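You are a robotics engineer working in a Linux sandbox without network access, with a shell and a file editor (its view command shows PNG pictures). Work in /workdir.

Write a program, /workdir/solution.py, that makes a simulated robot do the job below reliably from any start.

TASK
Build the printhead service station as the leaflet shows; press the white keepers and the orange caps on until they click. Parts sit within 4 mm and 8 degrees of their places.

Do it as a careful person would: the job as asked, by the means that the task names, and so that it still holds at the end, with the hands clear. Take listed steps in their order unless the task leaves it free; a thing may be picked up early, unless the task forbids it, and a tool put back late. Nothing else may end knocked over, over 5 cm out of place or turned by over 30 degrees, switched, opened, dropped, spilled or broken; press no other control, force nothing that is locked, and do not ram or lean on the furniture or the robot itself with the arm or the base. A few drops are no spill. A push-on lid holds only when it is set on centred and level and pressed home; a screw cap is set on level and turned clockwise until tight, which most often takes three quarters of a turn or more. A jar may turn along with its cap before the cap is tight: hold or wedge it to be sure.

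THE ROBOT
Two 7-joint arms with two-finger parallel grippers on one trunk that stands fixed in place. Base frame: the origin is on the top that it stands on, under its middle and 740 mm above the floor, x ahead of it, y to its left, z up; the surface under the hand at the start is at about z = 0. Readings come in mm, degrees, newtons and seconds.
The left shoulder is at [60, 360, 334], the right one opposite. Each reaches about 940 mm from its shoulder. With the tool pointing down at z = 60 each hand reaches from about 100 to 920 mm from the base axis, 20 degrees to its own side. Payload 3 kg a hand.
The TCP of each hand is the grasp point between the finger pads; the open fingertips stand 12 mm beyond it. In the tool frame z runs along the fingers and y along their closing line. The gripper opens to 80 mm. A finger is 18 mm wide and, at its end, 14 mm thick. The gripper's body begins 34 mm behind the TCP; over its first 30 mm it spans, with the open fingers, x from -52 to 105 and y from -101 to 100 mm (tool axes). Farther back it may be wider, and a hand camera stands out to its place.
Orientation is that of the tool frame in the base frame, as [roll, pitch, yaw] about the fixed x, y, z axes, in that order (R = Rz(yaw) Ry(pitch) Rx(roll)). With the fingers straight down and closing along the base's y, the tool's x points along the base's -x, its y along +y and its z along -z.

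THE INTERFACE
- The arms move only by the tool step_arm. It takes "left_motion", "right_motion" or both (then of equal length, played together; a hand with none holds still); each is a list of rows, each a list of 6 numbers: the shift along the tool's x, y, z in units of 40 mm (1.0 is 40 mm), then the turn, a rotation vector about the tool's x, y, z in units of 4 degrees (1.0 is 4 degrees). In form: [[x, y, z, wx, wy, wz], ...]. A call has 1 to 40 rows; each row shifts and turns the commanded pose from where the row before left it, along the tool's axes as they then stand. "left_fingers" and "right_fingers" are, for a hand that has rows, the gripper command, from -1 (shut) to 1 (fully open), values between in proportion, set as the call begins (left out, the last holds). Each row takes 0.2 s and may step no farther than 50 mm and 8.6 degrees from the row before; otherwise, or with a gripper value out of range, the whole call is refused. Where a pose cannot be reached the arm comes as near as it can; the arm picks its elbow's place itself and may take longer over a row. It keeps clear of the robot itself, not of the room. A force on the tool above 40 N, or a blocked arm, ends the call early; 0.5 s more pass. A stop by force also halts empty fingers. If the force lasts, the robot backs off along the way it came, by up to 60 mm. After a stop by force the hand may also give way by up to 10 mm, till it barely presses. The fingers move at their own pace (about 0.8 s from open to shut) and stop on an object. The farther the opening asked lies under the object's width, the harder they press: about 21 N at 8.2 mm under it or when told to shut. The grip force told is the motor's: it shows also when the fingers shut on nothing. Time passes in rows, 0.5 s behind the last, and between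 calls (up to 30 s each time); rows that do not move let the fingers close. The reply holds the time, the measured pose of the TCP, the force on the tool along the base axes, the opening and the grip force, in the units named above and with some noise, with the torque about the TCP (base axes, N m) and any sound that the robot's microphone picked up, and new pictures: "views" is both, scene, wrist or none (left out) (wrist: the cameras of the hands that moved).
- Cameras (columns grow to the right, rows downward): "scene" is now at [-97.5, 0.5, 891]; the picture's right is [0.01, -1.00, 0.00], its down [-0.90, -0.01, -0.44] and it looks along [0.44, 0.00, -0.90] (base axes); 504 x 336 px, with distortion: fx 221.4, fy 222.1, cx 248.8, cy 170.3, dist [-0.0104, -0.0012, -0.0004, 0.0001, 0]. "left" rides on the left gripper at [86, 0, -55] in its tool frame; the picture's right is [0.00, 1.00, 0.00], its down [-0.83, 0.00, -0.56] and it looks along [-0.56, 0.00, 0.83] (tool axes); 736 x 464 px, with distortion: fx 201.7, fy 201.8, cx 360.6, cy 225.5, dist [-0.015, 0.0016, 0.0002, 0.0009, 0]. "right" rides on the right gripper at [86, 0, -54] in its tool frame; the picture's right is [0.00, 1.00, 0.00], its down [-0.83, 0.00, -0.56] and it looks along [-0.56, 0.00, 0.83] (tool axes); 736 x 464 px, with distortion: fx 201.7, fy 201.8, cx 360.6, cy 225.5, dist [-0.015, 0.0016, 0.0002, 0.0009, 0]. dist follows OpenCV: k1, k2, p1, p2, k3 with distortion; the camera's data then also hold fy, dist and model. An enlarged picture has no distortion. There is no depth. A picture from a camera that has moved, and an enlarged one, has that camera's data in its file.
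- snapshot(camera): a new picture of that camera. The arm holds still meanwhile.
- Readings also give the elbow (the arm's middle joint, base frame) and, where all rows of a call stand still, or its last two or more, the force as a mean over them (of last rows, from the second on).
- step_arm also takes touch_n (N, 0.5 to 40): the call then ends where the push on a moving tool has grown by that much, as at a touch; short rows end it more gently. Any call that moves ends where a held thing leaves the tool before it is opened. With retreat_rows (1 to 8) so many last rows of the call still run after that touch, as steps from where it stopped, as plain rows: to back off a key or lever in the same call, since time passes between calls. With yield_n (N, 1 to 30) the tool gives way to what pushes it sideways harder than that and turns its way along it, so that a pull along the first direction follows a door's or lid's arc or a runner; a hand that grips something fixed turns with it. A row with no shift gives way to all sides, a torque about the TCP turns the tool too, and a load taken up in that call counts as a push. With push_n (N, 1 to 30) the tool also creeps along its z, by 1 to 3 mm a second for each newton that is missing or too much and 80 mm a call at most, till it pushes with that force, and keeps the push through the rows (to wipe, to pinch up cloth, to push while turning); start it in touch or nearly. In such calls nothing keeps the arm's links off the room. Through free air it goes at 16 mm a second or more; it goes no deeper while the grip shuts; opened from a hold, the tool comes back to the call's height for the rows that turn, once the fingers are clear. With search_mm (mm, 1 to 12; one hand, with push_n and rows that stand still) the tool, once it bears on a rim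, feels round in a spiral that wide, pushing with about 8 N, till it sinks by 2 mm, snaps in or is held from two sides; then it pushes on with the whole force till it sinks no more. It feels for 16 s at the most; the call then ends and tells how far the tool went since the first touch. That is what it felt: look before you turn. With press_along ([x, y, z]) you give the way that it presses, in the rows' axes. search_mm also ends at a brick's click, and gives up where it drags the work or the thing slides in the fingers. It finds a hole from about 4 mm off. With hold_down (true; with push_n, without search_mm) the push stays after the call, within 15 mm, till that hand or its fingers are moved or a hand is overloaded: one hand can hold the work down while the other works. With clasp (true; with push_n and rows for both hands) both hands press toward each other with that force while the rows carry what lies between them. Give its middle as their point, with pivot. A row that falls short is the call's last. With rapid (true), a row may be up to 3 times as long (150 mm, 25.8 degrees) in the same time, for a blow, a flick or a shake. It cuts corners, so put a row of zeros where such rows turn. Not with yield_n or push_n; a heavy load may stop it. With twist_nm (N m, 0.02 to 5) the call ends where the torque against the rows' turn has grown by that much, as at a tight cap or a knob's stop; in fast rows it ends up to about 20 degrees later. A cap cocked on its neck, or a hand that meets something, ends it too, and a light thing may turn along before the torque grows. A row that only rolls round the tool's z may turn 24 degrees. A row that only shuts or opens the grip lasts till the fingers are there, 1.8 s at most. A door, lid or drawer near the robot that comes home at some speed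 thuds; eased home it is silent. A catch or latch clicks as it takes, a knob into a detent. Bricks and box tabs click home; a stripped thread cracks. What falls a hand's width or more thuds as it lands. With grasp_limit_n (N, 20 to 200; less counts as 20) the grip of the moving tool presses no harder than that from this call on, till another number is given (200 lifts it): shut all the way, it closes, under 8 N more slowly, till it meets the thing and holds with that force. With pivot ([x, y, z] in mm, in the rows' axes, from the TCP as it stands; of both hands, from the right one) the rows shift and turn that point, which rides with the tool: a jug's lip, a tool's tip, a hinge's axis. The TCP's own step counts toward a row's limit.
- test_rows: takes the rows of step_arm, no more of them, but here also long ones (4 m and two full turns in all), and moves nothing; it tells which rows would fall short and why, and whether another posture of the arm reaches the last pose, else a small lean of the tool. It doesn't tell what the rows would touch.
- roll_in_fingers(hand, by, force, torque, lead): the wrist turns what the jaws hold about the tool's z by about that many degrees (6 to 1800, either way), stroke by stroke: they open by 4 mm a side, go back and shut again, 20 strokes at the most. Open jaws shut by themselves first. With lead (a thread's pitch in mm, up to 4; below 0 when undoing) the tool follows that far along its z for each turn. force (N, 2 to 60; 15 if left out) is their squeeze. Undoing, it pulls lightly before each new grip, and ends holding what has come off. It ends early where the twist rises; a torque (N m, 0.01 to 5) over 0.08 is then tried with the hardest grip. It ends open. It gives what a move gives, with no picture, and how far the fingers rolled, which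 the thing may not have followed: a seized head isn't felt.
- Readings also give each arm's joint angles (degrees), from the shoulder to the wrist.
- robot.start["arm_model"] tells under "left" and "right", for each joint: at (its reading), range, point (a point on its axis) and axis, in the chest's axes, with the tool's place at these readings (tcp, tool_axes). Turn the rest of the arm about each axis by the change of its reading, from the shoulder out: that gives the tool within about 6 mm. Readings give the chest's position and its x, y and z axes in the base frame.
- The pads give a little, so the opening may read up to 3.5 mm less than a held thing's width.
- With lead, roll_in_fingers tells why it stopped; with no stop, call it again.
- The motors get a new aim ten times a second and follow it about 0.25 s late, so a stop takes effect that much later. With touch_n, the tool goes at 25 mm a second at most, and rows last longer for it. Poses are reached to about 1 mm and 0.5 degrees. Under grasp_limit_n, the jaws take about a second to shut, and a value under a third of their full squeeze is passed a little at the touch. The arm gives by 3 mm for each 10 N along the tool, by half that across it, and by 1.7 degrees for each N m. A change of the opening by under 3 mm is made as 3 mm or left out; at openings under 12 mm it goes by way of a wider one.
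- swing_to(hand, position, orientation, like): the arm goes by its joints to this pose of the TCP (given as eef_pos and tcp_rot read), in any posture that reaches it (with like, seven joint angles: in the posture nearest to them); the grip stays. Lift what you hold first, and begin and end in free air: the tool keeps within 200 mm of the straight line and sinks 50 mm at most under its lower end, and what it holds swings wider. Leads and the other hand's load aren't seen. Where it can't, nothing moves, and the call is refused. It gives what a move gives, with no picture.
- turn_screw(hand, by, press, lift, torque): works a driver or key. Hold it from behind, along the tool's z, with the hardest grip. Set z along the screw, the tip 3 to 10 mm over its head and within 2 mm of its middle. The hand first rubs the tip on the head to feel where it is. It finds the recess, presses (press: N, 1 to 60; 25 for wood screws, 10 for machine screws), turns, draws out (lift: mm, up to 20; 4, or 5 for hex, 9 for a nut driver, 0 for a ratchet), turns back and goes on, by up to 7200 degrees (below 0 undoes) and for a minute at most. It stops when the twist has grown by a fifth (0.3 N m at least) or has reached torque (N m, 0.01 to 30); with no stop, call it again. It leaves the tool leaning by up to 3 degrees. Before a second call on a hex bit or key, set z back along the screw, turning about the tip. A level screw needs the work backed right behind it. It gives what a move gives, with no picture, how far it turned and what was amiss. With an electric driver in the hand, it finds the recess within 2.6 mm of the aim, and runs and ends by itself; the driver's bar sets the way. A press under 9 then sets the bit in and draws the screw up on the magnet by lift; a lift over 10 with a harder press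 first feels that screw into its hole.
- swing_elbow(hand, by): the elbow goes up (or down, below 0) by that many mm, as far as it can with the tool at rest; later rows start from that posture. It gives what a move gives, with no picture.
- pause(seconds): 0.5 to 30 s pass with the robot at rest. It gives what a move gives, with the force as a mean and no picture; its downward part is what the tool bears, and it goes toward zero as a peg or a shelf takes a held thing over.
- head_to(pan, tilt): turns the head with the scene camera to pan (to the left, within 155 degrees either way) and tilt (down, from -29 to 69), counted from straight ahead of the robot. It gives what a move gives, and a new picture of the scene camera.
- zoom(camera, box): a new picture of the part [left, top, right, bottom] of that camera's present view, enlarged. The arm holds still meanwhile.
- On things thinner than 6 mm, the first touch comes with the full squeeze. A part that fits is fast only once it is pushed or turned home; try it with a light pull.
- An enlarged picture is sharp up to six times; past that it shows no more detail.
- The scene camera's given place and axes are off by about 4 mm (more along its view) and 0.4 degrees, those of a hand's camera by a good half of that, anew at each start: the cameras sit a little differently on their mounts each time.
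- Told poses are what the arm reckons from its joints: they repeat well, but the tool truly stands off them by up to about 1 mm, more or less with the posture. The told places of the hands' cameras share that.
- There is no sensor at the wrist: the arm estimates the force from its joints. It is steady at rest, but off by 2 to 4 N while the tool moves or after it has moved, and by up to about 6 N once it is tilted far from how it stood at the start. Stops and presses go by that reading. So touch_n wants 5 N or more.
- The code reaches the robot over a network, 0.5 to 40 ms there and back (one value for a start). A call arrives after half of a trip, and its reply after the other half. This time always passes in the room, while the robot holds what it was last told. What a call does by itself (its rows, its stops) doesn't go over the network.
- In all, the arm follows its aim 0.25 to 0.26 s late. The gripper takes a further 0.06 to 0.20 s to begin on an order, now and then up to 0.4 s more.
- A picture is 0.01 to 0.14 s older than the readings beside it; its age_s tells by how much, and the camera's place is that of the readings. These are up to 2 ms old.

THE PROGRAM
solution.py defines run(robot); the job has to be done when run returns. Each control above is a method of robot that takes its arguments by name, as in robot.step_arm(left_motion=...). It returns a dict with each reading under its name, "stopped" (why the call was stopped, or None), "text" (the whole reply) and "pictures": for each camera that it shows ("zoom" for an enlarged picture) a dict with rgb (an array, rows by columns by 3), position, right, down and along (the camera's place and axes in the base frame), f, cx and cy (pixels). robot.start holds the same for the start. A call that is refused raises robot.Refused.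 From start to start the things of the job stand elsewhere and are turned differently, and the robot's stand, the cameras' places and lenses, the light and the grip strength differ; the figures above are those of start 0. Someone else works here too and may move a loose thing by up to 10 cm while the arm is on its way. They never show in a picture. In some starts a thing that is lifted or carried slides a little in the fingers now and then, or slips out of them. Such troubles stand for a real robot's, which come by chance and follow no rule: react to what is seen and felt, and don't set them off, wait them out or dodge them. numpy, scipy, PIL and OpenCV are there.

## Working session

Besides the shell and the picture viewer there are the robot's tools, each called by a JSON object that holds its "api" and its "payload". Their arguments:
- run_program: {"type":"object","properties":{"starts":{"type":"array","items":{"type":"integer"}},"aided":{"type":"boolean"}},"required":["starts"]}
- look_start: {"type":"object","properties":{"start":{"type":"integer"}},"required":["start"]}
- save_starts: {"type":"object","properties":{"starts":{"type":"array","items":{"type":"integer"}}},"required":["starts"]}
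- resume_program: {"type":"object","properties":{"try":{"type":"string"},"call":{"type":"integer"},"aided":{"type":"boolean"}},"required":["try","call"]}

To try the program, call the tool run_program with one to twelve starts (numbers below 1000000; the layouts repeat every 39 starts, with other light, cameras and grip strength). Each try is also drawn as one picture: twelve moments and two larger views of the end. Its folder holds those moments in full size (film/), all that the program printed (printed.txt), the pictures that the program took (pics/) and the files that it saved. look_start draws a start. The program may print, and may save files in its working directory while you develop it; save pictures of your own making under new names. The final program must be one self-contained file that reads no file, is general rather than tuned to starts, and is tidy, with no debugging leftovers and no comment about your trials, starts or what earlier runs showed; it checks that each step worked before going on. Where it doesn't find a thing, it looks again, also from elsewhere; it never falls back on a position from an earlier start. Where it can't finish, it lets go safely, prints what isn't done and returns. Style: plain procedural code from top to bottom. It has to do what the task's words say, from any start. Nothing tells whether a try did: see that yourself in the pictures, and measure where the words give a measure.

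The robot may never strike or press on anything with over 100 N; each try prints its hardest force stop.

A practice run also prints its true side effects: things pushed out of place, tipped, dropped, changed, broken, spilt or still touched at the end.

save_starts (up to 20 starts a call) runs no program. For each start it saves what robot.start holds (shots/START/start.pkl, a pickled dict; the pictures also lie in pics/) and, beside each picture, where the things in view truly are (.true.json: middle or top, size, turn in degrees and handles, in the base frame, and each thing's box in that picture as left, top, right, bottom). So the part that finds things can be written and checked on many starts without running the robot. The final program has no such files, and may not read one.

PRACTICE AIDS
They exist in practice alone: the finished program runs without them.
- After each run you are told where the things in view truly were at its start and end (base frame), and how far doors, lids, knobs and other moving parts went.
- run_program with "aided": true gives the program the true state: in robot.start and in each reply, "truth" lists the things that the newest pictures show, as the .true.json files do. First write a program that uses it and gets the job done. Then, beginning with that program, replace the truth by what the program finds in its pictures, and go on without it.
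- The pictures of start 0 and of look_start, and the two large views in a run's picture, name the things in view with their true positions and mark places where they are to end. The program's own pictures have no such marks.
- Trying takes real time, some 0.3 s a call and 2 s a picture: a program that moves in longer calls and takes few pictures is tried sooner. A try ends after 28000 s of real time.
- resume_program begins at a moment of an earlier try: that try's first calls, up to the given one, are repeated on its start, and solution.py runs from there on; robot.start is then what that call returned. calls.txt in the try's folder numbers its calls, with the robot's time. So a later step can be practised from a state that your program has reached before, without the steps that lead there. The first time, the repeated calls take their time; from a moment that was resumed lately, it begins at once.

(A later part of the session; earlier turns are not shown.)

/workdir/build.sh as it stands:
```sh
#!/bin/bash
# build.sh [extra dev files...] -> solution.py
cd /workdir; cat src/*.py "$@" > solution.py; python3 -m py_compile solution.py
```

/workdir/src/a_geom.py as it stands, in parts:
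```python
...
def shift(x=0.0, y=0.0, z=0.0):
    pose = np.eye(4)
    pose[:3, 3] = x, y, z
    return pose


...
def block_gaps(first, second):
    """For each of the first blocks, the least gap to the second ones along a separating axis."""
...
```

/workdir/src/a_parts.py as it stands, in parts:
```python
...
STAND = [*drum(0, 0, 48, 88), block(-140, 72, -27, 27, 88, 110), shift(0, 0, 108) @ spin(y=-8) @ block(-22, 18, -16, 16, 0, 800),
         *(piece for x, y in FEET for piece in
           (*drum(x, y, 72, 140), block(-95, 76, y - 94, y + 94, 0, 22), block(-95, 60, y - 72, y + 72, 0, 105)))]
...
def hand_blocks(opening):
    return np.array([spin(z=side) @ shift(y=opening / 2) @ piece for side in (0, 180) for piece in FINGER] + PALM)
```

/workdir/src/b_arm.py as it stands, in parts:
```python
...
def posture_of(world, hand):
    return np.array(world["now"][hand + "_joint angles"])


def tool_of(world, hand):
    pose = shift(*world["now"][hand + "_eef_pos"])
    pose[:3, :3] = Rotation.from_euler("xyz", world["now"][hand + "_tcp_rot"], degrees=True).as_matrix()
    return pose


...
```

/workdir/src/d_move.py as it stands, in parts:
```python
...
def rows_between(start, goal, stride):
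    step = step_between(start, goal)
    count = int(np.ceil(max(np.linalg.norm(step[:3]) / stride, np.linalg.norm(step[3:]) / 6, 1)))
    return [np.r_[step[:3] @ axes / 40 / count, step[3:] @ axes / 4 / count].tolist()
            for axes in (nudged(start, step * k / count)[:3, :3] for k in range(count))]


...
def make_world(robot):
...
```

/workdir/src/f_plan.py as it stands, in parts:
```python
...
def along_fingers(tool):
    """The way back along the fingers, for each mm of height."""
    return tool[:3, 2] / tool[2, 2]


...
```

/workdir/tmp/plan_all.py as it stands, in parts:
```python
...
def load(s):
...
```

{"api": "run_program", "payload": {"starts": [21,23,3,22,0,1,5,7], "aided": true}}

```text
start 21: the program ran to its end; ended at 767 s after 436 calls; force stops 1, the hardest at 40 N; side effects: none; picture: runs/026_start21/film.png
truly, at the start (base frame, mm): station chassis middle [147.0, 167.0, 21.0], turned 164.0 degrees; waste ink pad middle [210.0, 418.0, 14.0], turned 22.0 degrees; spittoon hood middle [358.0, 346.0, 17.0], turned -161.0 degrees; nozzle wiper middle [305.0, 202.0, 16.0], turned -64.0 degrees; nozzle wiper middle [194.0, 285.0, 16.0], turned -85.0 degrees; sled spring middle [302.0, -82.0, 10.0], turned 130.0 degrees; sled spring middle [392.0, 171.0, 10.0], turned -39.0 degrees; cap sled middle [294.0, -179.0, 6.0], turned 108.0 degrees; post keeper middle [231.0, -32.0, 7.0], turned 160.0 degrees; post keeper middle [183.0, 64.0, 7.0], turned -42.0 degrees; nozzle cap middle [327.0, -337.0, 7.0], turned 155.0 degrees; nozzle cap middle [146.0, -147.0, 7.0], turned -65.0 degrees; nozzle cap middle [400.0, -285.0, 7.0], turned -68.0 degrees; nozzle cap middle [257.0, 44.0, 7.0], turned -162.0 degrees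; leaflet middle [546.0, 32.0, 133.0], turned -88.0 degrees; pack of surface wipes middle [551.0, 445.0, 27.0], turned -83.0 degrees
truly, at the end (base frame, mm): station chassis middle [138.0, 153.0, 21.0], turned -177.0 degrees; waste ink pad middle [224.0, 156.0, 20.0], turned 3.0 degrees; spittoon hood middle [225.0, 156.0, 23.0], turned -177.0 degrees; nozzle wiper middle [175.0, 138.0, 22.0], turned 3.0 degrees; nozzle wiper middle [174.0, 170.0, 22.0], turned 2.0 degrees; sled spring middle [137.0, 153.0, 16.0], turned -36.0 degrees; cap sled middle [91.0, 151.0, 32.0], turned -177.0 degrees; post keeper middle [138.0, 153.0, 39.0], turned 117.0 degrees; post keeper middle [43.0, 148.0, 39.0], turned 6.0 degrees; nozzle cap middle [62.0, 149.0, 41.0], turned 3.0 degrees; nozzle cap middle [81.0, 150.0, 41.0], turned 3.0 degrees; nozzle cap middle [100.0, 151.0, 41.0], turned 3.0 degrees; nozzle cap middle [119.0, 152.0, 41.0], turned 2.0 degrees; pack of surface wipes middle [551.0, 445.0, 27.0], turned -83.0 degrees

start 23: the program ran to its end; ended at 723 s after 438 calls; force stops 0; side effects: none; picture: runs/026_start23/film.png
truly, at the start (base frame, mm): station chassis middle [253.0, -275.0, 21.0], turned -21.0 degrees; waste ink pad middle [321.0, 58.0, 14.0], turned -23.0 degrees; spittoon hood middle [112.0, -17.0, 17.0], turned 71.0 degrees; nozzle wiper middle [330.0, 172.0, 16.0], turned 122.0 degrees; nozzle wiper middle [528.0, 200.0, 16.0], turned 126.0 degrees; sled spring middle [449.0, 229.0, 10.0], turned 114.0 degrees; sled spring middle [242.0, -87.0, 10.0], turned 128.0 degrees; cap sled middle [390.0, -86.0, 6.0], turned -1.0 degrees; post keeper middle [427.0, -301.0, 7.0], turned -140.0 degrees; post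 keeper middle [276.0, -143.0, 7.0], turned 160.0 degrees; nozzle cap middle [406.0, -454.0, 7.0], turned 106.0 degrees; nozzle cap middle [212.0, -32.0, 7.0], turned 73.0 degrees; nozzle cap middle [265.0, -386.0, 7.0], turned -74.0 degrees; leaflet middle [581.0, -84.0, 133.0], turned -93.0 degrees
truly, at the end (base frame, mm): station chassis middle [253.0, -276.0, 21.0], turned -21.0 degrees; waste ink pad middle [172.0, -246.0, 20.0], turned -21.0 degrees; spittoon hood middle [172.0, -246.0, 23.0], turned 159.0 degrees; nozzle wiper middle [214.0, -279.0, 22.0], turned 159.0 degrees; nozzle wiper middle [225.0, -249.0, 22.0], turned 159.0 degrees; sled spring middle [341.0, -312.0, 16.0], turned 92.0 degrees; cap sled middle [298.0, -294.0, 32.0], turned -21.0 degrees; post keeper middle [342.0, -311.0, 39.0], turned -161.0 degrees; post keeper middle [253.0, -276.0, 39.0], turned 116.0 degrees; nozzle cap middle [289.0, -290.0, 41.0], turned 159.0 degrees; nozzle cap middle [324.0, -304.0, 41.0], turned -21.0 degrees; nozzle cap middle [271.0, -283.0, 41.0], turned -21.0 degrees; nozzle cap middle [307.0, -297.0, 41.0], turned 159.0 degrees; pack of surface wipes middle [601.0, 345.0, 27.0], turned -83.0 degrees; mug middle [601.0, 735.0, 48.0], turned -125.0 degrees

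start 3: the program ran to its end; ended at 557 s after 291 calls; force stops 0; side effects: none; picture: runs/026_start3/film.png
truly, at the start (base frame, mm): station chassis middle [241.0, -59.0, 21.0], turned 178.0 degrees; waste ink pad middle [373.0, 62.0, 14.0], turned -83.0 degrees; spittoon hood middle [298.0, 254.0, 17.0], turned 160.0 degrees; nozzle wiper middle [414.0, 383.0, 16.0], turned -75.0 degrees; nozzle wiper middle [341.0, 165.0, 16.0], turned -85.0 degrees; sled spring middle [451.0, 163.0, 10.0], turned 82.0 degrees; sled spring middle [272.0, 119.0, 10.0], turned 127.0 degrees; cap sled middle [153.0, -202.0, 6.0], turned 152.0 degrees; post keeper middle [232.0, 57.0, 7.0], turned 75.0 degrees; post keeper middle [193.0, -130.0, 7.0], turned -155.0 degrees; nozzle cap middle [255.0, -193.0, 7.0], turned -133.0 degrees; nozzle cap middle [216.0, 113.0, 7.0], turned -8.0 degrees; nozzle cap middle [282.0, -376.0, 7.0], turned -56.0 degrees; nozzle cap middle [461.0, -43.0, 7.0], turned -34.0 degrees; leaflet middle [610.0, 25.0, 133.0], turned -90.0 degrees; pack of surface wipes middle [601.0, 445.0, 27.0], turned -83.0 degrees
truly, at the end (base frame, mm): station chassis middle [244.0, -59.0, 21.0], turned 178.0 degrees; waste ink pad middle [330.0, -62.0, 20.0], turned -2.0 degrees; spittoon hood middle [331.0, -62.0, 23.0], turned 178.0 degrees; nozzle wiper middle [280.0, -76.0, 22.0], turned 178.0 degrees; nozzle wiper middle [281.0, -44.0, 22.0], turned 178.0 degrees; sled spring middle [149.0, -55.0, 16.0], turned -100.0 degrees; sled spring middle [244.0, -59.0, 16.0], turned 170.0 degrees; cap sled middle [151.0, -171.0, 6.0], turned 151.0 degrees; post keeper middle [232.0, 57.0, 7.0], turned 75.0 degrees; post keeper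 middle [193.0, -130.0, 7.0], turned -155.0 degrees; nozzle cap middle [255.0, -193.0, 7.0], turned -133.0 degrees; nozzle cap middle [216.0, 113.0, 7.0], turned -8.0 degrees; nozzle cap middle [282.0, -376.0, 7.0], turned -56.0 degrees; nozzle cap middle [461.0, -43.0, 7.0], turned -34.0 degrees; pack of surface wipes middle [601.0, 445.0, 27.0], turned -83.0 degrees
Not done: these parts are not in place: sled, keeper, keeper, cap, cap, cap, cap

start 22: the program ran to its end; ended at 732 s after 430 calls; force stops 0; side effects: none; picture: runs/026_start22/film.png
truly, at the start (base frame, mm): station chassis middle [272.0, -164.0, 21.0], turned 114.0 degrees; waste ink pad middle [217.0, 296.0, 14.0], turned -24.0 degrees; spittoon hood middle [147.0, 23.0, 17.0], turned 169.0 degrees; nozzle wiper middle [409.0, -88.0, 16.0], turned 146.0 degrees; nozzle wiper middle [228.0, 66.0, 16.0], turned -83.0 degrees; sled spring middle [265.0, 112.0, 10.0], turned 82.0 degrees; sled spring middle [254.0, 241.0, 10.0], turned 21.0 degrees; cap sled middle [395.0, 1.0, 6.0], turned -1.0 degrees; post keeper middle [293.0, -432.0, 7.0], turned -116.0 degrees; post keeper middle [460.0, -371.0, 7.0], turned -4.0 degrees; nozzle cap middle [278.0, -340.0, 7.0], turned -31.0 degrees; nozzle cap middle [360.0, -337.0, 7.0], turned -121.0 degrees; nozzle cap middle [463.0, -233.0, 7.0], turned 17.0 degrees; leaflet middle [610.0, -125.0, 133.0], turned -90.0 degrees; pack of surface wipes middle [601.0, 295.0, 27.0], turned -83.0 degrees
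truly, at the end (base frame, mm): station chassis middle [270.0, -162.0, 21.0], turned 113.0 degrees; waste ink pad middle [305.0, -240.0, 20.0], turned -67.0 degrees; spittoon hood middle [304.0, -241.0, 23.0], turned -67.0 degrees; nozzle wiper middle [270.0, -201.0, 22.0], turned 114.0 degrees; nozzle wiper middle [300.0, -189.0, 22.0], turned -67.0 degrees; cap sled middle [251.0, -118.0, 32.0], turned -67.0 degrees; post keeper middle [232.0, -74.0, 39.0], turned -70.0 degrees; post keeper middle [270.0, -162.0, 39.0], turned 131.0 degrees; nozzle cap middle [263.0, -144.0, 41.0], turned 113.0 degrees; nozzle cap middle [248.0, -110.0, 41.0], turned -67.0 degrees; nozzle cap middle [255.0, -127.0, 41.0], turned -66.0 degrees; nozzle cap middle [165.0, -386.0, 7.0], turned -19.0 degrees; mug middle [601.0, 685.0, 48.0], turned -125.0 degrees; pack of surface wipes middle [601.0, 295.0, 27.0], turned -83.0 degrees
Not done: these parts are not in place: cap

start 0: the program ran to its end; ended at 830 s after 492 calls; force stops 0; side effects: none; picture: runs/026_start0/film.png
truly, at the start (base frame, mm): station chassis middle [239.0, -8.0, 21.0], turned 101.0 degrees; waste ink pad middle [360.0, 235.0, 14.0], turned -148.0 degrees; spittoon hood middle [94.0, 150.0, 17.0], turned -91.0 degrees; nozzle wiper middle [288.0, 319.0, 16.0], turned -9.0 degrees; nozzle wiper middle [396.0, 95.0, 16.0], turned -56.0 degrees; cap sled middle [121.0, 42.0, 6.0], turned -107.0 degrees; post keeper middle [407.0, -31.0, 7.0], turned -72.0 degrees; post keeper middle [429.0, -156.0, 7.0], turned -101.0 degrees; nozzle cap middle [311.0, -208.0, 7.0], turned -105.0 degrees; nozzle cap middle [353.0, -88.0, 7.0], turned 136.0 degrees; nozzle cap middle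 [12.0, -200.0, 7.0], turned 22.0 degrees; nozzle cap middle [96.0, -164.0, 7.0], turned -77.0 degrees; pack of surface wipes middle [551.0, 345.0, 27.0], turned -83.0 degrees; leaflet middle [560.0, -75.0, 133.0], turned -90.0 degrees
truly, at the end (base frame, mm): station chassis middle [238.0, -12.0, 21.0], turned 101.0 degrees; waste ink pad middle [254.0, -96.0, 20.0], turned 102.0 degrees; spittoon hood middle [255.0, -96.0, 23.0], turned -79.0 degrees; nozzle wiper middle [260.0, -44.0, 22.0], turned 101.0 degrees; nozzle wiper middle [229.0, -50.0, 22.0], turned -79.0 degrees; cap sled middle [229.0, 35.0, 32.0], turned -79.0 degrees; post keeper middle [219.0, 82.0, 39.0], turned 6.0 degrees; post keeper middle [238.0, -12.0, 39.0], turned -68.0 degrees; nozzle cap middle [234.0, 7.0, 41.0], turned -79.0 degrees; nozzle cap middle [231.0, 26.0, 41.0], turned 101.0 degrees; nozzle cap middle [223.0, 63.0, 41.0], turned -79.0 degrees; nozzle cap middle [227.0, 45.0, 41.0], turned -79.0 degrees; pack of surface wipes middle [551.0, 345.0, 27.0], turned -83.0 degrees; mug middle [551.0, 735.0, 48.0], turned -125.0 degrees

start 1: the program ran to its end; ended at 871 s after 487 calls; force stops 0; side effects: none; picture: runs/026_start1/film.png
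truly, at the start (base frame, mm): station chassis middle [190.0, 44.0, 21.0], turned 88.0 degrees; waste ink pad middle [410.0, 293.0, 14.0], turned -33.0 degrees; spittoon hood middle [292.0, 493.0, 17.0], turned 147.0 degrees; nozzle wiper middle [304.0, 151.0, 16.0], turned 148.0 degrees; nozzle wiper middle [274.0, 260.0, 16.0], turned 113.0 degrees; sled spring middle [431.0, 197.0, 10.0], turned 17.0 degrees; cap sled middle [414.0, -171.0, 6.0], turned 158.0 degrees; post keeper middle [350.0, -21.0, 7.0], turned -82.0 degrees; post keeper middle [339.0, -315.0, 7.0], turned -30.0 degrees; nozzle cap middle [202.0, -199.0, 7.0], turned 84.0 degrees; nozzle cap middle [104.0, -69.0, 7.0], turned -3.0 degrees; nozzle cap middle [334.0, -77.0, 7.0], turned -26.0 degrees; nozzle cap middle [375.0, 30.0, 7.0], turned -85.0 degrees; leaflet middle [610.0, 125.0, 133.0], turned -90.0 degrees; pack of surface wipes middle [601.0, 545.0, 27.0], turned -83.0 degrees
truly, at the end (base frame, mm): station chassis middle [190.0, 44.0, 21.0], turned 88.0 degrees; waste ink pad middle [187.0, -41.0, 20.0], turned -92.0 degrees; spittoon hood middle [187.0, -42.0, 23.0], turned 88.0 degrees; nozzle wiper middle [205.0, 8.0, 22.0], turned 88.0 degrees; nozzle wiper middle [173.0, 9.0, 22.0], turned 88.0 degrees; sled spring middle [193.0, 140.0, 16.0], turned 83.0 degrees; cap sled middle [191.0, 92.0, 32.0], turned -92.0 degrees; post keeper middle [193.0, 140.0, 39.0], turned -38.0 degrees; post keeper middle [190.0, 44.0, 39.0], turned -121.0 degrees; nozzle cap middle [190.0, 63.0, 41.0], turned -92.0 degrees; nozzle cap middle [104.0, -69.0, 7.0], turned -3.0 degrees; nozzle cap middle [191.0, 82.0, 41.0], turned -92.0 degrees; nozzle cap middle [192.0, 101.0, 41.0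], turned 88.0 degrees; pack of surface wipes middle [601.0, 545.0, 27.0], turned -83.0 degrees; sticky notes middle [601.0, -715.0, 5.0], turned -102.0 degrees
Not done: these parts are not in place: cap

start 5: the program ran to its end; ended at 713 s after 446 calls; force stops 0; side effects: none; picture: runs/026_start5/film.png
truly, at the start (base frame, mm): station chassis middle [288.0, 15.0, 21.0], turned -92.0 degrees; waste ink pad middle [306.0, 249.0, 14.0], turned 83.0 degrees; spittoon hood middle [396.0, 197.0, 17.0], turned -55.0 degrees; nozzle wiper middle [171.0, -126.0, 16.0], turned 1.0 degrees; nozzle wiper middle [372.0, -117.0, 16.0], turned -9.0 degrees; sled spring middle [430.0, 70.0, 10.0], turned 94.0 degrees; cap sled middle [302.0, -303.0, 6.0], turned -21.0 degrees; post keeper middle [449.0, 34.0, 7.0], turned 114.0 degrees; nozzle cap middle [370.0, -172.0, 7.0], turned -106.0 degrees; nozzle cap middle [176.0, -66.0, 7.0], turned 9.0 degrees; nozzle cap middle [529.0, -278.0, 7.0], turned 132.0 degrees; nozzle cap middle [353.0, -447.0, 7.0], turned 101.0 degrees; leaflet middle [610.0, -25.0, 133.0], turned -90.0 degrees; pack of surface wipes middle [601.0, 395.0, 27.0], turned -83.0 degrees
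truly, at the end (base frame, mm): station chassis middle [288.0, 16.0, 21.0], turned -93.0 degrees; waste ink pad middle [292.0, 102.0, 20.0], turned 88.0 degrees; spittoon hood middle [292.0, 102.0, 23.0], turned -93.0 degrees; nozzle wiper middle [273.0, 52.0, 22.0], turned 87.0 degrees; nozzle wiper middle [305.0, 51.0, 22.0], turned -93.0 degrees; sled spring middle [288.0, 16.0, 16.0], turned 114.0 degrees; cap sled middle [286.0, -32.0, 32.0], turned 88.0 degrees; post keeper middle [284.0, -80.0, 39.0], turned 44.0 degrees; nozzle cap middle [285.0, -60.0, 41.0], turned -93.0 degrees; nozzle cap middle [285.0, -41.0, 41.0], turned -92.0 degrees; nozzle cap middle [287.0, -3.0, 41.0], turned 87.0 degrees; nozzle cap middle [286.0, -22.0, 41.0], turned 87.0 degrees; pack of surface wipes middle [601.0, 395.0, 27.0], turned -83.0 degrees; mug middle [601.0, 785.0, 48.0], turned -125.0 degrees

start 7: the program ran to its end; ended at 721 s after 419 calls; force stops 0; side effects: none; picture: runs/026_start7/film.png
truly, at the start (base frame, mm): station chassis middle [184.0, -63.0, 21.0], turned -164.0 degrees; waste ink pad middle [168.0, 73.0, 14.0], turned -80.0 degrees; spittoon hood middle [381.0, -20.0, 17.0], turned 2.0 degrees; nozzle wiper middle [182.0, 222.0, 16.0], turned -77.0 degrees; nozzle wiper middle [474.0, -6.0, 16.0], turned -107.0 degrees; sled spring middle [331.0, -211.0, 10.0], turned 127.0 degrees; sled spring middle [185.0, 176.0, 10.0], turned 104.0 degrees; cap sled middle [341.0, 123.0, 6.0], turned -78.0 degrees; post keeper middle [454.0, -76.0, 7.0], turned -54.0 degrees; post keeper middle [331.0, -96.0, 7.0], turned 94.0 degrees; nozzle cap middle [160.0, -257.0, 7.0], turned 77.0 degrees; nozzle cap middle [278.0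, -229.0, 7.0], turned 112.0 degrees; nozzle cap middle [279.0, -178.0, 7.0], turned -52.0 degrees; leaflet middle [610.0, -125.0, 133.0], turned -90.0 degrees; pack of surface wipes middle [601.0, 295.0, 27.0], turned -83.0 degrees
truly, at the end (base frame, mm): station chassis middle [186.0, -63.0, 21.0], turned -164.0 degrees; waste ink pad middle [269.0, -39.0, 20.0], turned -164.0 degrees; spittoon hood middle [269.0, -40.0, 23.0], turned 16.0 degrees; nozzle wiper middle [225.0, -69.0, 22.0], turned -164.0 degrees; nozzle wiper middle [216.0, -38.0, 22.0], turned -164.0 degrees; cap sled middle [140.0, -76.0, 32.0], turned -164.0 degrees; post keeper middle [94.0, -89.0, 39.0], turned 52.0 degrees; post keeper middle [186.0, -63.0, 39.0], turned 155.0 degrees; nozzle cap middle [131.0, -78.0, 41.0], turned 15.0 degrees; nozzle cap middle [168.0, -68.0, 41.0], turned -165.0 degrees; nozzle cap middle [113.0, -84.0, 41.0], turned 15.0 degrees; nozzle cap middle [149.0, -73.0, 41.0], turned 16.0 degrees; mug middle [601.0, 685.0, 48.0], turned -125.0 degrees; pack of surface wipes middle [601.0, 295.0, 27.0], turned -83.0 degrees
```

```bash
cd /workdir; for s in 3 22 1; do echo == $s; grep -n "PLAN\|PUSH\|SURVEY\|INSPECT\|REFUSED\|FELL\|PUT BACK\|TOO MANY" runs/026_start$s/log.txt | cut -c1-150 | awk '{k=$0; sub(/^[0-9]*: */,"",k); if(k!=p) printf "%s | ", $0; p=k}' | sed 's/   */ /g' | tail -c 2600; echo; done
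```

```text
== 3
12: SURVEY | 57: PLAN pad ('left', -1) | 86: PLAN hood ('right', -1) | 115: PLAN spring ('right', -1) | 143: PLAN spring ('left', -1) | 174: PLAN wiper ('right', -1) | 206: PLAN wiper ('left', -1) | 234: PLAN sled None | 235: PUSH sled left | 244: INSPECT sled 110 | 250: INSPECT sled 30 | 254: PLAN sled None | 255: PUSH sled left | 264: INSPECT sled 110 | 270: INSPECT sled 30 | 274: PLAN sled ('left', -1) | 280: PLAN sled ('right', -1) | 294: PUSH sled left | 306: INSPECT sled 110 | 312: INSPECT sled 30 | 316: PLAN sled ('left', -1) | 327: PLAN sled ('right', -1) | 336: PUSH sled left | 348: INSPECT sled 110 | 354: INSPECT sled 30 | 358: PLAN sled ('right', -1) | 367: PLAN sled None | 368: PUSH sled left | 380: INSPECT sled 110 | 386: INSPECT sled 30 | 390: PLAN sled ('right', -1) | 399: PLAN sled None | 400: PUSH sled left | 
== 22
12: SURVEY | 52: PLAN pad ('right', -1) | 81: PLAN hood ('left', -1) | 113: PLAN spring ('right', -1) | 180: PLAN wiper ('left', -1) | 239: PLAN sled ('left', -1) | 266: PLAN keeper ('left', -1) | 323: INSPECT cap 30 | 329: PLAN cap ('left', 1) | 346: PLAN cap ('left', 0) | 364: PLAN cap ('left', -1) | 393: INSPECT cap 30 | 398: PLAN cap ('left', 0) | 415: PLAN cap ('left', -1) | 446: INSPECT cap 30 | 447: PLAN cap ('right', 0) | 454: PLAN cap ('right', 1) | 459: PLAN cap None | 460: INSPECT cap 30 | 466: PLAN cap None | 467: PLAN cap ('left', 1) | 485: PLAN cap None | 486: PLAN cap ('left', 0) | 504: PLAN cap ('left', -1) | 533: PLAN cap None | 534: PUSH cap None | 535: PLAN cap ('right', 1) | 541: PLAN cap None | 542: PUSH cap None | 543: PLAN cap ('right', 1) | 548: PLAN cap None | 549: PUSH cap None | 550: PLAN cap ('right', 1) | 555: PLAN cap None | 556: PUSH cap None | 557: PLAN cap ('right', 1) | 562: PLAN cap None |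 563: PUSH cap None | 564: PLAN cap ('right', 1) | 569: PLAN cap None | 570: PUSH cap None | 571: PLAN cap ('right', 1) | 576: PLAN cap None | 577: PUSH cap None | 578: PLAN cap ('right', 1) | 583: PLAN cap None | 584: PUSH cap None | 585: PLAN cap ('right', 1) | 590: PLAN cap None | 591: PUSH cap None | 592: PLAN cap ('right', 1) | 597: PLAN cap None | 598: PUSH cap None | 599: PLAN cap ('right', 1) | 604: PLAN cap None | 605: PUSH cap None | 606: PLAN cap ('right', 1) | 611: PLAN cap None | 612: PUSH cap None | 613: PLAN cap ('right', 1) | 
== 1
FUSED swing_to it found no way there; nothing moved right [ 103. -100. 81.] [ 15 -18 88 171 141 18 -122] from [ -8 -18 72 159 -28 15 | 610:REFUSED swing_to it found no way there; nothing moved right [ 103. -100. 81.] [ 15 -18 88 171 141 18 -122] from [-13 -16 80 167 32 16 | 612:REFUSED swing_to it found no way there; nothing moved right [ 103. -100. 81.] [ 15 -18 88 171 141 18 -122] from [ -2 -17 85 165 69 15 | 613: PLAN cap None | 614: PUSH cap None | 615: PLAN cap None | 616: PUSH cap None | 617: SURVEY | 634: PLAN cap ('right', 1) | 637:REFUSED swing_to it found no way there; nothing moved right [ 103. -100. 81.] [ -33 27 81 171 -142 17 97] from [ -32 15 63 144 -10 | 639:REFUSED swing_to it found no way there; nothing moved right [ 103. -100. 81.] [ -33 27 81 171 -142 17 97] from [ -30 15 67 150 -10 | 641:REFUSED swing_to it found no way there; nothing moved right [ 103. -100. 81.] [ -33 27 81 171 -142 17 97] from [ -34 22 66 152 -12 | 642: PLAN cap None | 643: PUSH cap None | 644: PLAN cap ('right', 1) | 645:REFUSED swing_to it found no way there; nothing moved right [ 103. -100. 81.] [ 15 -18 88 171 141 18 -122] from [ -34 22 66 152 -12 | 647:REFUSED swing_to it found no way there; nothing moved right [ 103. -100. 81.] [ 15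 -18 88 171 141 18 -122] from [-15 10 62 156 -13 11 | 649:REFUSED swing_to it found no way there; nothing moved right [ 103. -100. 81.] [ 15 -18 88 171 141 18 -122] from [ 0 -13 64 164 82 15 | 650: PLAN cap None | 651: PUSH cap None | 652: PLAN cap None | 653: PUSH cap None | 654: SURVEY | 671: PLAN cap ('right', 1) | 674:REFUSED swing_to it found no way there; nothing moved right [ 153. -100. 96.] [ -41 22 83 166 -145 7 94] from [ 3 0 38 139 -71 22 | 676:REFUSED swing_to it found no way there; nothing moved right [ 103. -100. 81.] [ -33 27 81 171 -142 17 97] from [ -4 7 71 138 -10 | 678:REFUSED swing_to it found no way there; nothing moved right [ 103. -100. 81.] [ -33 27 81 171 -142 17 97] from [ -13 10 73 140 -11 | 680:REFUSED swing_to it found no way there; nothing moved right [ 103. -100. 81.] [ -33 27 81 171 -142 17 97] from [ -24 14 85 153 -12 | 681: PLAN cap None | 682: PUSH cap None | 683: PLAN cap ('right', 1) | 685:REFUSED swing_to it found no way there; nothing moved right [ 103. -100. 81.] [ 15 -18 88 171 141 18 -122] from [-36 10 80 151 -66 12 | 687:REFUSED swing_to it found no way there; nothing moved right [ 103. -100. 81.] [ 15 -18 88 171 141 18 -122] from [ 4 -6 69 160 57 10 | 689:REFUSED swing_to it found no way there; nothing moved right [ 103. -100. 81.] [ 15 -18 88 171 141 18 -122] from [ 5 -13 76 161 73 9 | 
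```

```bash
cd /workdir; sed -n 234,412p runs/026_start3/log.txt | grep -v "  seen \|step_ . {'[a-z]*_fingers\|view " | sed -e 's/stopped in row \([0-9]*\) ([a-z]* hand): the force on the tool changed.*/TOUCH \1/' -e 's/^ *[0-9]* *\([0-9.]*\) \(s[a-z_]*\)/\1 \2/' -e 's/, / /g' -e 's/  */ /g' | cut -c1-200 | head -90
```

```text
 PLAN sled None
 PUSH sled left
248.3 swing l [301.5 -261.2 218.4] F [-0.6 1.1 -1.1] w 16.2 [ 25 29 46 112 -37 34 3]
249.8 swing l [136.0 -228.8 80.3] F [-1.7 0.8 0.2] w 16.2 [ 21 52 57 120 -67 31 3]
252.0 step_ l [136.7 -228.9 55.8] F [-0.7 1.2 0.6] w 30.1 
254.2 step_ l {'touch_n': 7} [136.5 -229.0 15.6] F [0.2 0.7 -0.2] w 30.1 
255.5 step_ l {'touch_n': 12} [146.6 -211.1 15.5] F [-1.4 0.8 -0.1] w 30.1 
256.6 step_ l [145.2 -214.7 15.4] F [0.3 1.6 -0.4] w 30.1 
258.1 step_ l [144.7 -214.7 80.4] F [1.3 1.1 -2.3] w 30.1 
 INSPECT sled 110
261.3 swing l [237.1 -200.0 112.6] F [-1.8 0.5 -1.1] w 30.1 [ 25 34 45 124 -43 27 3]
263.2 swing l [158.7 -148.3 123.6] F [-1.0 1.3 -0.8] w 30.1 [ 61 16 18 134 -9 31 -5]
 INSPECT sled 30
268.4 swing l [160.3 -149.0 123.7] F [-0.8 1.2 -0.7] w 79.8 [ 61 16 18 134 -9 31 -5]
 PLAN sled None
 PUSH sled left
278.9 swing l [222.9 -224.0 128.2] F [-0.3 0.5 -0.7] w 79.8 [ 69 26 6 115 -4 39 49]
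280.0 swing l [223.6 -223.6 78.2] F [0.3 -0.2 -1.1] w 79.8 [ 69 32 5 114 -5 34 50]
283.1 step_ l [223.8 -224.3 53.7] F [-0.6 0.4 -1.6] w 0.0 
285.2 step_ l {'touch_n': 7} [223.1 -223.7 13.5] F [-1.6 1.0 -0.6] w 0.0 
286.8 step_ l {'touch_n': 12} [205.5 -214.8 13.7] F [-0.5 0.8 -1.0] w 0.0 
287.5 step_ l [208.9 -215.9 13.4] F [-1.2 1.6 -0.8] w 0.0 
289.0 step_ l [209.9 -216.0 78.6] F [-0.7 0.8 -1.4] w 0.0 
 INSPECT sled 110
292.4 swing l [196.3 -148.4 140.7] F [-0.6 1.2 -1.6] w 0.0 [ 48 14 26 135 -16 29 11]
293.4 swing l [147.3 -143.4 123.4] F [-0.1 0.4 -1.5] w 0.0 [ 43 18 35 135 -20 32 4]
 INSPECT sled 30
298.9 swing l [147.4 -142.3 123.3] F [-0.4 0.4 -1.4] w 80.0 [ 43 18 35 135 -19 32 4]
 PLAN sled ('left' -1)
303.1 swing l [197.2 -142.6 138.9] F [-1.1 0.3 -1.0] w 80.0 [ 36 17 38 133 -18 34 -2]
305.6 swing l [105.7 -160.8 81.0] F [0.6 0.6 -0.5] w 80.0 [ 33 38 57 133 -96 56 -47]
 PLAN sled ('right' -1)
312.9 swing l [543.9 148.9 196.8] F [0.3 -1.0 -2.3] w 46.1 [ 6 9 27 133 -66 51 -12]
315.1 swing l [429.8 518.7 330.3] F [-1.7 0.3 -0.6] w 46.1 [-19 -25 -4 145 -2 60 -2]
328.4 swing r [361.5 -240.3 268.6] F [-0.6 -0.8 -0.1] w 28.2 [-12 -47 44 163 16 55 5]
331.4 swing r [181.9 -152.8 108.1] F [-0.4 1.3 -1.0] w 28.2 [ 19 -60 105 174 50 44 -92]
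332.6 swing r [92.0 -152.6 81.1] F [0.6 0.9 -0.8] w 28.2 [ 36 -72 110 168 60 65 -84]
 PLAN sled ('right' -1)
338.2 swing r [104.8 -160.9 81.5] F [-0.8 0.0 0.0] w 46.1 [ 40 -79 110 172 74 71 -94]
 PUSH sled left
349.4 swing r [155.6 -160.9 96.3] F [0.3 0.1 -0.5] w 46.1 [ 33 -85 111 174 78 72 -105]
353.1 swing r [217.0 -359.5 217.3] F [0.3 -1.8 -0.8] w 46.1 [ -2 -39 8 171 -1 84 2]
354.6 swing r [429.9 -520.6 330.0] F [-0.6 -0.5 -0.7] w 46.1 [-19 -25 -4 145 -2 60 -2]
357.0 swing l [551.3 292.9 261.2] F [-0.9 -0.3 -1.2] w 46.1 [ -1 1 16 128 -24 63 24]
359.1 swing l [211.9 -217.7 80.6] F [-0.6 -0.8 -0.5] w 46.1 [ 35 44 42 106 -22 53 57]
362.5 step_ l [211.7 -218.5 55.7] F [-1.1 -1.3 -0.9] w 0.0 
364.7 step_ l {'touch_n': 7} [212.2 -218.2 15.4] F [-1.2 -0.1 -0.7] w 0.0 
366.0 step_ l {'touch_n': 12} [195.0 -209.4 16.3] F [-0.8 -1.7 0.4] w 0.0 
366.7 step_ l [197.9 -210.8 15.9] F [-1.3 -1.5 0.8] w 0.0 
368.3 step_ l [198.7 -211.0 80.4] F [-1.3 0.5 -1.4] w 0.0 
 INSPECT sled 110
370.8 swing l [199.4 -211.5 131.1] F [-0.9 -0.1 -0.6] w 0.0 [ 31 38 46 109 -19 56 57]
372.3 swing l [132.8 -135.9 123.8] F [-0.9 0.6 -0.6] w 0.0 [ 14 32 64 134 -47 41 24]
 INSPECT sled 30
378.0 swing l [138.4 -138.2 123.5] F [-1.2 1.1 -1.5] w 80.0 [ 15 31 63 134 -45 40 22]
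 PLAN sled ('left' -1)
382.2 swing l [226.1 -145.4 115.7] F [-0.1 0.1 -1.4] w 80.0 [ 25 25 47 132 -60 35 4]
384.4 swing l [97.7 -156.3 81.3] F [0.0 1.1 -0.8] w 80.0 [ 79 21 10 134 -81 33 -47]
 PLAN sled ('left' -1)
390.0 swing l [111.4 -163.3 80.8] F [0.2 0.7 -1.7] w 46.1 [ 64 23 21 132 -71 29 -62]
 PLAN sled ('right' -1)
396.8 swing l [526.4 295.4 357.4] F [-0.8 -0.1 -0.3] w 46.1 [ 6 -17 7 135 -16 57 -12]
398.9 swing l [430.9 519.6 330.4] F [-1.3 0.5 -1.0] w 46.1 [-19 -25 -4 144 -2 61 -2]
403.1 swing r [-64.8 -522.7 172.9] F [-3.7 -2.0 -3.9] w 46.1 [-70 24 -49 141 4 103 -28]
405.5 swing r [98.4 -155.7 211.1] F [-1.5 -0.3 0.0] w 46.1 [-130 76 -109 174 35 77 -88]
407.4 swing r [97.2 -155.9 80.8] F [-0.3 0.1 0.1] w 46.1 [-137 88 -68 170 77 80 -94]
 PUSH sled left
418.6 swing r [97.0 -155.8 211.0] F [-1.0 0.9 -0.6] w 46.1 [-130 76 -109 174 35 77 -87]
421.2 swing r [-63.8 -522.8 173.1] F [-3.9 -1.8 -3.3] w 46.1 [-70 24 -49 141 4 103 -28]
423.4 swing r [430.1 -519.3 330.9] F [-0.4 -1.5 -0.6] w 46.1 [-19 -25 -4 145 -2 61 -2]
426.8 swing l [277.3 -68.5 198.6] F [-1.7 -1.3 -1.1] w 46.1 [ 14 7 50 132 -13 54 -30]
428.9 swing l [75.8 -143.9 78.8] F [-1.2 0.1 -2.0] w 46.1 [ 16 56 70 130 -73 55 -75]
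432.2 step_ l [75.4 -145.0 53.9] F [-1.7 0.0 -0.6] w 0.0 
434.3 step_ l {'touch_n': 7} [75.9 -144.9 13.7] F [0.1 0.7 -1.2] w 0.0 
435.6 step_ l {'touch_n': 12} [93.8 -154.2 13.6] F [-0.5 1.1 -1.2] w 0.0 
436.4 step_ l [89.3 -152.5 13.4] F [-0.1 0.9 -0.7] w 0.0 
437.9 step_ l [89.7 -151.9 78.7] F [-0.7 2.0 -2.2] w 0.0 
 INSPECT sled 110
441.8 swing l [276.4 -69.0 198.7] F [-0.5 0.6 -1.5] w 0.0 [ 13 7 51 132 -13 54 -30]
444.1 swing l [186.9 -165.7 123.2] F [0.0 -0.2 0.5] w 0.0 [ 68 18 9 129 -5 33 -70]
 INSPECT sled 30
449.7 swing l [187.0 -164.7 123.3] F [0.4 -0.2 0.3] w 79.5 [ 68 18 9 130 -5 32 -70]
 PLAN sled ('right' -1)
454.4 swing l [473.6 106.1 229.5] F [-1.3 0.1 -1.5] w 79.5 [ 34 -2 1 138 -17 45 -26]
456.5 swing l [429.6 520.6 329.9] F [-0.7 -0.6 -0.7] w 79.5 [-19 -25 -4 145 -2 60 -2]
461.2 swing r [241.0 -265.9 233.5] F [0.3 0.4 -0.4] w 46.1 [ 4 -60 60 171 11 76 -38]
463.4 swing r [146.6 -156.2 95.9] F [0.0 -0.1 0.7] w 46.1 [ 29 -72 110 171 61 59 -93]
464.3 swing r [97.0 -156.4 80.5] F [-0.4 0.7 -0.9] w 46.1 [ 36 -70 110 169 60 64 -84]
 PLAN sled None
 PUSH sled left
```

```bash
cd /workdir; sed -n 446,459p runs/026_start22/log.txt | cut -c1-220;  sed -n 533,548p runs/026_start22/log.txt | cut -c1-220
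```

```text
    INSPECT cap 30
    PLAN cap ('right', 0)
 1105  508.6 swing l  [540.1, 136.1, 221.0] F [-0.4, 0.9, 0.0] w 32.3 [ 25   3  -1 134   5  36 -87]
 1108  511.3 swing l  [429.3, 519.7, 329.8] F [0.6, -0.2, 0.5] w 32.3 [-19 -25  -4 145  -2  60  -1]
 1111  513.2 swing r  [251.6, -414.2, 83.4] F [3.5, -1.7, 2.3] w 16.5 [-21  10   4 156   0  66   1]
 1112  514.5 step_ r {'right_fingers': -0.050000000000000044} [252.7, -415.1, 83.4] F [2.9, -1.2, 2.0] w 38.6 
    view 62
      seen cap [ 164.84 -385.79    6.5 ] [-1.  0. -0.] 1.41 0.81 | [(1.18, 0.52), (1.18, 0.52), (0.81, 0.4), (0.04, 0.21)]
    PLAN cap ('right', 1)
 1131  521.0 swing r  [251.0, -415.9, 83.1] F [3.5, -1.4, 2.3] w 38.6 [-21  10   3 156   1  66   1]
 1132  522.1 step_ r {'right_fingers': -0.050000000000000044} [251.0, -416.0, 83.1] F [3.5, -1.4, 2.4] w 38.6 
    view 63
      seen cap [ 164.67 -385.49    6.5 ] [-1. -0.  0.] 1.53 0.8 | [(1.52, 0.8), (1.1, 0.55), (0.8, 0.38), (0.04, 0.22)]
    PLAN cap None
    PLAN cap None
    PUSH cap None
    PLAN cap ('right', 1)
 1329  627.5 swing l  [429.6, 519.8, 329.6] F [0.8, 1.7, 0.5] w 32.3 [-19 -25  -4 145  -2  60  -2]
 1331  629.5 swing r  [252.6, -416.2, 83.2] F [3.4, -2.0, 3.4] w 79.4 [-16  10  -1 156   2  66   0]
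 1333  631.2 step_ r {'right_fingers': -0.050000000000000044} [252.6, -416.2, 83.2] F [3.2, -2.1, 3.3] w 38.2 
    view 71
      seen cap [ 164.77 -385.49    6.5 ] [-1. -0. -0.] 1.52 0.8 | [(1.52, 0.8), (1.05, 0.51), (0.79, 0.38), (0.04, 0.21)]
    PLAN cap None
    PUSH cap None
    PLAN cap ('right', 1)
 1349  638.8 swing r  [250.8, -415.4, 83.0] F [3.6, -2.0, 3.0] w 38.2 [-16  10  -1 156   2  66   0]
 1350  640.0 step_ r {'right_fingers': -0.050000000000000044} [250.8, -415.4, 83.1] F [3.5, -2.1, 3.1] w 38.2 
    view 72
      seen cap [ 164.91 -385.54    6.5 ] [-1. -0. -0.] 1.53 0.8 | [(1.53, 0.8), (1.07, 0.53), (0.82, 0.4), (0.03, 0.21)]
    PLAN cap None
```

```bash
cd /workdir; grep -n "63[0-9]\.[0-9]\|64[01]\.[0-9]" runs/026_start22/calls.txt | head; grep -n " 3[0-4][0-9]\.[0-9]" runs/026_start3/calls.txt | cut -c1-120| head -40; cat tmp/exp_margin.py | head -50
```

```text
383:383 631.2 s step_arm
384:384 631.2 s zoom
385:385 632.4 s test_rows
386:386 638.8 s swing_to
387:387 640.0 s step_arm
388:388 640.0 s zoom
389:389 641.1 s test_rows
178:178 303.1 s swing_to
179:179 305.6 s swing_to
180:180 307.2 s step_arm
181:181 307.2 s zoom
182:182 309.4 s test_rows
183:183 312.9 s swing_to
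184:184 315.1 s swing_to
185:185 328.4 s swing_to
186:186 331.4 s swing_to
187:187 332.6 s swing_to
188:188 334.0 s step_arm
189:189 334.0 s zoom
190:190 336.4 s test_rows
191:191 338.2 s swing_to
192:192 339.3 s step_arm
193:193 339.4 s zoom
194:194 341.6 s test_rows
195:195 349.4 s swing_to
import re
def run(robot):
    world=make_world(robot)
    for hand, arm in world["arms"].items():
        glide(world, hand, tool_in(arm, world["other posture"][other_hand(hand)]), 35, **{hand + "_fingers": 0.0})
    hand='right'; arm=world['arms'][hand]; base=np.array([60,-360,0.]); other=np.array([b for b in STAND if abs(b[1,3]-base[1])<100])
    ang=-14; way=spin(z=ang)[:3,0]; d0=200
    for rel,tilt in ((0,-20),(0,-28),(0,-35),(0,-45),(0,-60),(180,30),(180,42),(180,60),(180,80)):
        tool=shift(*(base+d0*way+[0,0,110]))@pointing_down(ang+rel,tilt)
        if not swing_to_pose(world,hand,tool): print(rel,tilt,'no start'); continue
        out=[]
        for z in (13,40):
            low=shift(z=z-110)@tool
            first=rows_between(world['aim'][hand],low,200); first=first[:1] if len(first)==1 else first
            rows=first+rows_between(low,shift(*-114*way)@low,3)[:38]
            t=robot.test_rows(right_motion=rows)['text']; m=re.search(r'\(row (\d+): ([^;]*)',t)
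            if m:
                n=int(m.group(1))-len(first)-1; p=shift(*-3*n*way)@low
                pts=apply(p@hand_blocks(40),CUBE); 
                g=block_gaps(p@hand_blocks(40),other)
                out.append('z%d d%d gaps %s %s'%(z,d0-3*n,(g+72).round().astype(int)[[0,1,2,6,7,8,9,10,11]],m.group(2)[-30:]))
            else: out.append('z%d free'%z)
        print(rel,tilt,' | '.join(out))
```

```bash
cd /workdir; grep -n "631\.[0-9]\|632\.[0-9]" -A0 runs/026_start22/log.txt | head -3; ls runs/026_start22 | grep -v "^v[0-9]"; cat > tmp/exp_why.py <<'E'

import re,pickle
def note(*a): pass
np.set_printoptions(suppress=True,linewidth=200,precision=1)
def run(robot):
    r=type('R',(),{})(); r.start=dict(robot.start); r.start['arm_model']=pickle.load(open('/workdir/shots/0/start.pkl','rb'))['arm_model'] if 'arm_model' not in robot.start else robot.start['arm_model']
    world=make_world(r); world['robot']=robot; hand='right'
    hover=tool_of(world,hand); print(hover[:3],posture_of(world,hand))
    low=shift(*-65*along_fingers(hover))@hover
    print(robot.test_rows(right_motion=rows_between(hover,low,5))['text'][:700])
    other=np.array([b for b in STAND if abs(b[1,3]+360)<100]); print(block_gaps(low@hand_blocks(38),other)+72)
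    print(robot.test_rows(right_motion=rows_between(hover,low,25))['text'][:700])
E
./build.sh tmp/exp_why.py
```

```text
538: 1333  631.2 step_ r {'right_fingers': -0.050000000000000044} [252.6, -416.2, 83.2] F [3.2, -2.1, 3.3] w 38.2 
calls.txt
film
film.png
log.txt
pics
printed.txt
solution.py
```

{"api": "resume_program", "payload": {"try": "026_start22", "call": 384, "aided": true}}

```text
start 22: the program ran to its end; ended at 631 s after 2 calls; force stops 0; side effects: none; picture: runs/027_start22/film.png
truly, at the start (base frame, mm): station chassis middle [272.0, -164.0, 21.0], turned 114.0 degrees; waste ink pad middle [217.0, 296.0, 14.0], turned -24.0 degrees; spittoon hood middle [147.0, 23.0, 17.0], turned 169.0 degrees; nozzle wiper middle [409.0, -88.0, 16.0], turned 146.0 degrees; nozzle wiper middle [228.0, 66.0, 16.0], turned -83.0 degrees; sled spring middle [265.0, 112.0, 10.0], turned 82.0 degrees; sled spring middle [254.0, 241.0, 10.0], turned 21.0 degrees; cap sled middle [395.0, 1.0, 6.0], turned -1.0 degrees; post keeper middle [293.0, -432.0, 7.0], turned -116.0 degrees; post keeper middle [460.0, -371.0, 7.0], turned -4.0 degrees; nozzle cap middle [278.0, -340.0, 7.0], turned -31.0 degrees; nozzle cap middle [360.0, -337.0, 7.0], turned -121.0 degrees; nozzle cap middle [463.0, -233.0, 7.0], turned 17.0 degrees; leaflet middle [610.0, -125.0, 133.0], turned -90.0 degrees; pack of surface wipes middle [601.0, 295.0, 27.0], turned -83.0 degrees
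truly, at the end (base frame, mm): station chassis middle [270.0, -162.0, 21.0], turned 113.0 degrees; waste ink pad middle [305.0, -240.0, 20.0], turned -67.0 degrees; spittoon hood middle [304.0, -241.0, 23.0], turned -67.0 degrees; nozzle wiper middle [270.0, -201.0, 22.0], turned 114.0 degrees; nozzle wiper middle [300.0, -189.0, 22.0], turned -67.0 degrees; sled spring middle [271.0, -163.0, 16.0], turned -158.0 degrees; cap sled middle [251.0, -118.0, 32.0], turned -67.0 degrees; post keeper middle [232.0, -74.0, 39.0], turned -70.0 degrees; post keeper middle [270.0, -162.0, 39.0], turned 131.0 degrees; nozzle cap middle [263.0, -144.0, 41.0], turned 113.0 degrees; nozzle cap middle [248.0, -110.0, 41.0], turned -67.0 degrees; nozzle cap middle [255.0, -127.0, 41.0], turned -66.0 degrees; nozzle cap middle [165.0, -386.0, 7.0], turned -19.0 degrees; mug middle [601.0, 685.0, 48.0], turned -125.0 degrees; pack of surface wipes middle [601.0, 295.0, 27.0], turned -83.0 degrees
[[  -0.6    0.3   -0.7  252.3]
 [   0.2    0.9    0.3 -416.3]
 [   0.8    0.    -0.6   83.3]] [-16.5   9.7  -0.9 156.    1.8  66.4   0.2]
right hand would fall short: row 22 (row 22: the arm would meet the robot's body; short by 4.0 mm and 0.0 degrees; no clear posture reaches the last pose from here; it does with the tool turned by [-3.0, 12.0, 8.0] degrees about the base axes)
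[105.5 123.1 130.8  95.8 114.  121.1 122.9 124.3 158.   93.9  90.9  93.1]
right hand would fall short: row 5 (row 5: the arm would meet the robot's body; short by 4.0 mm and 0.0 degrees; no clear posture reaches the last pose from here; it does with the tool turned by [-3.0, 12.0, 8.0] degrees about the base axes)
```

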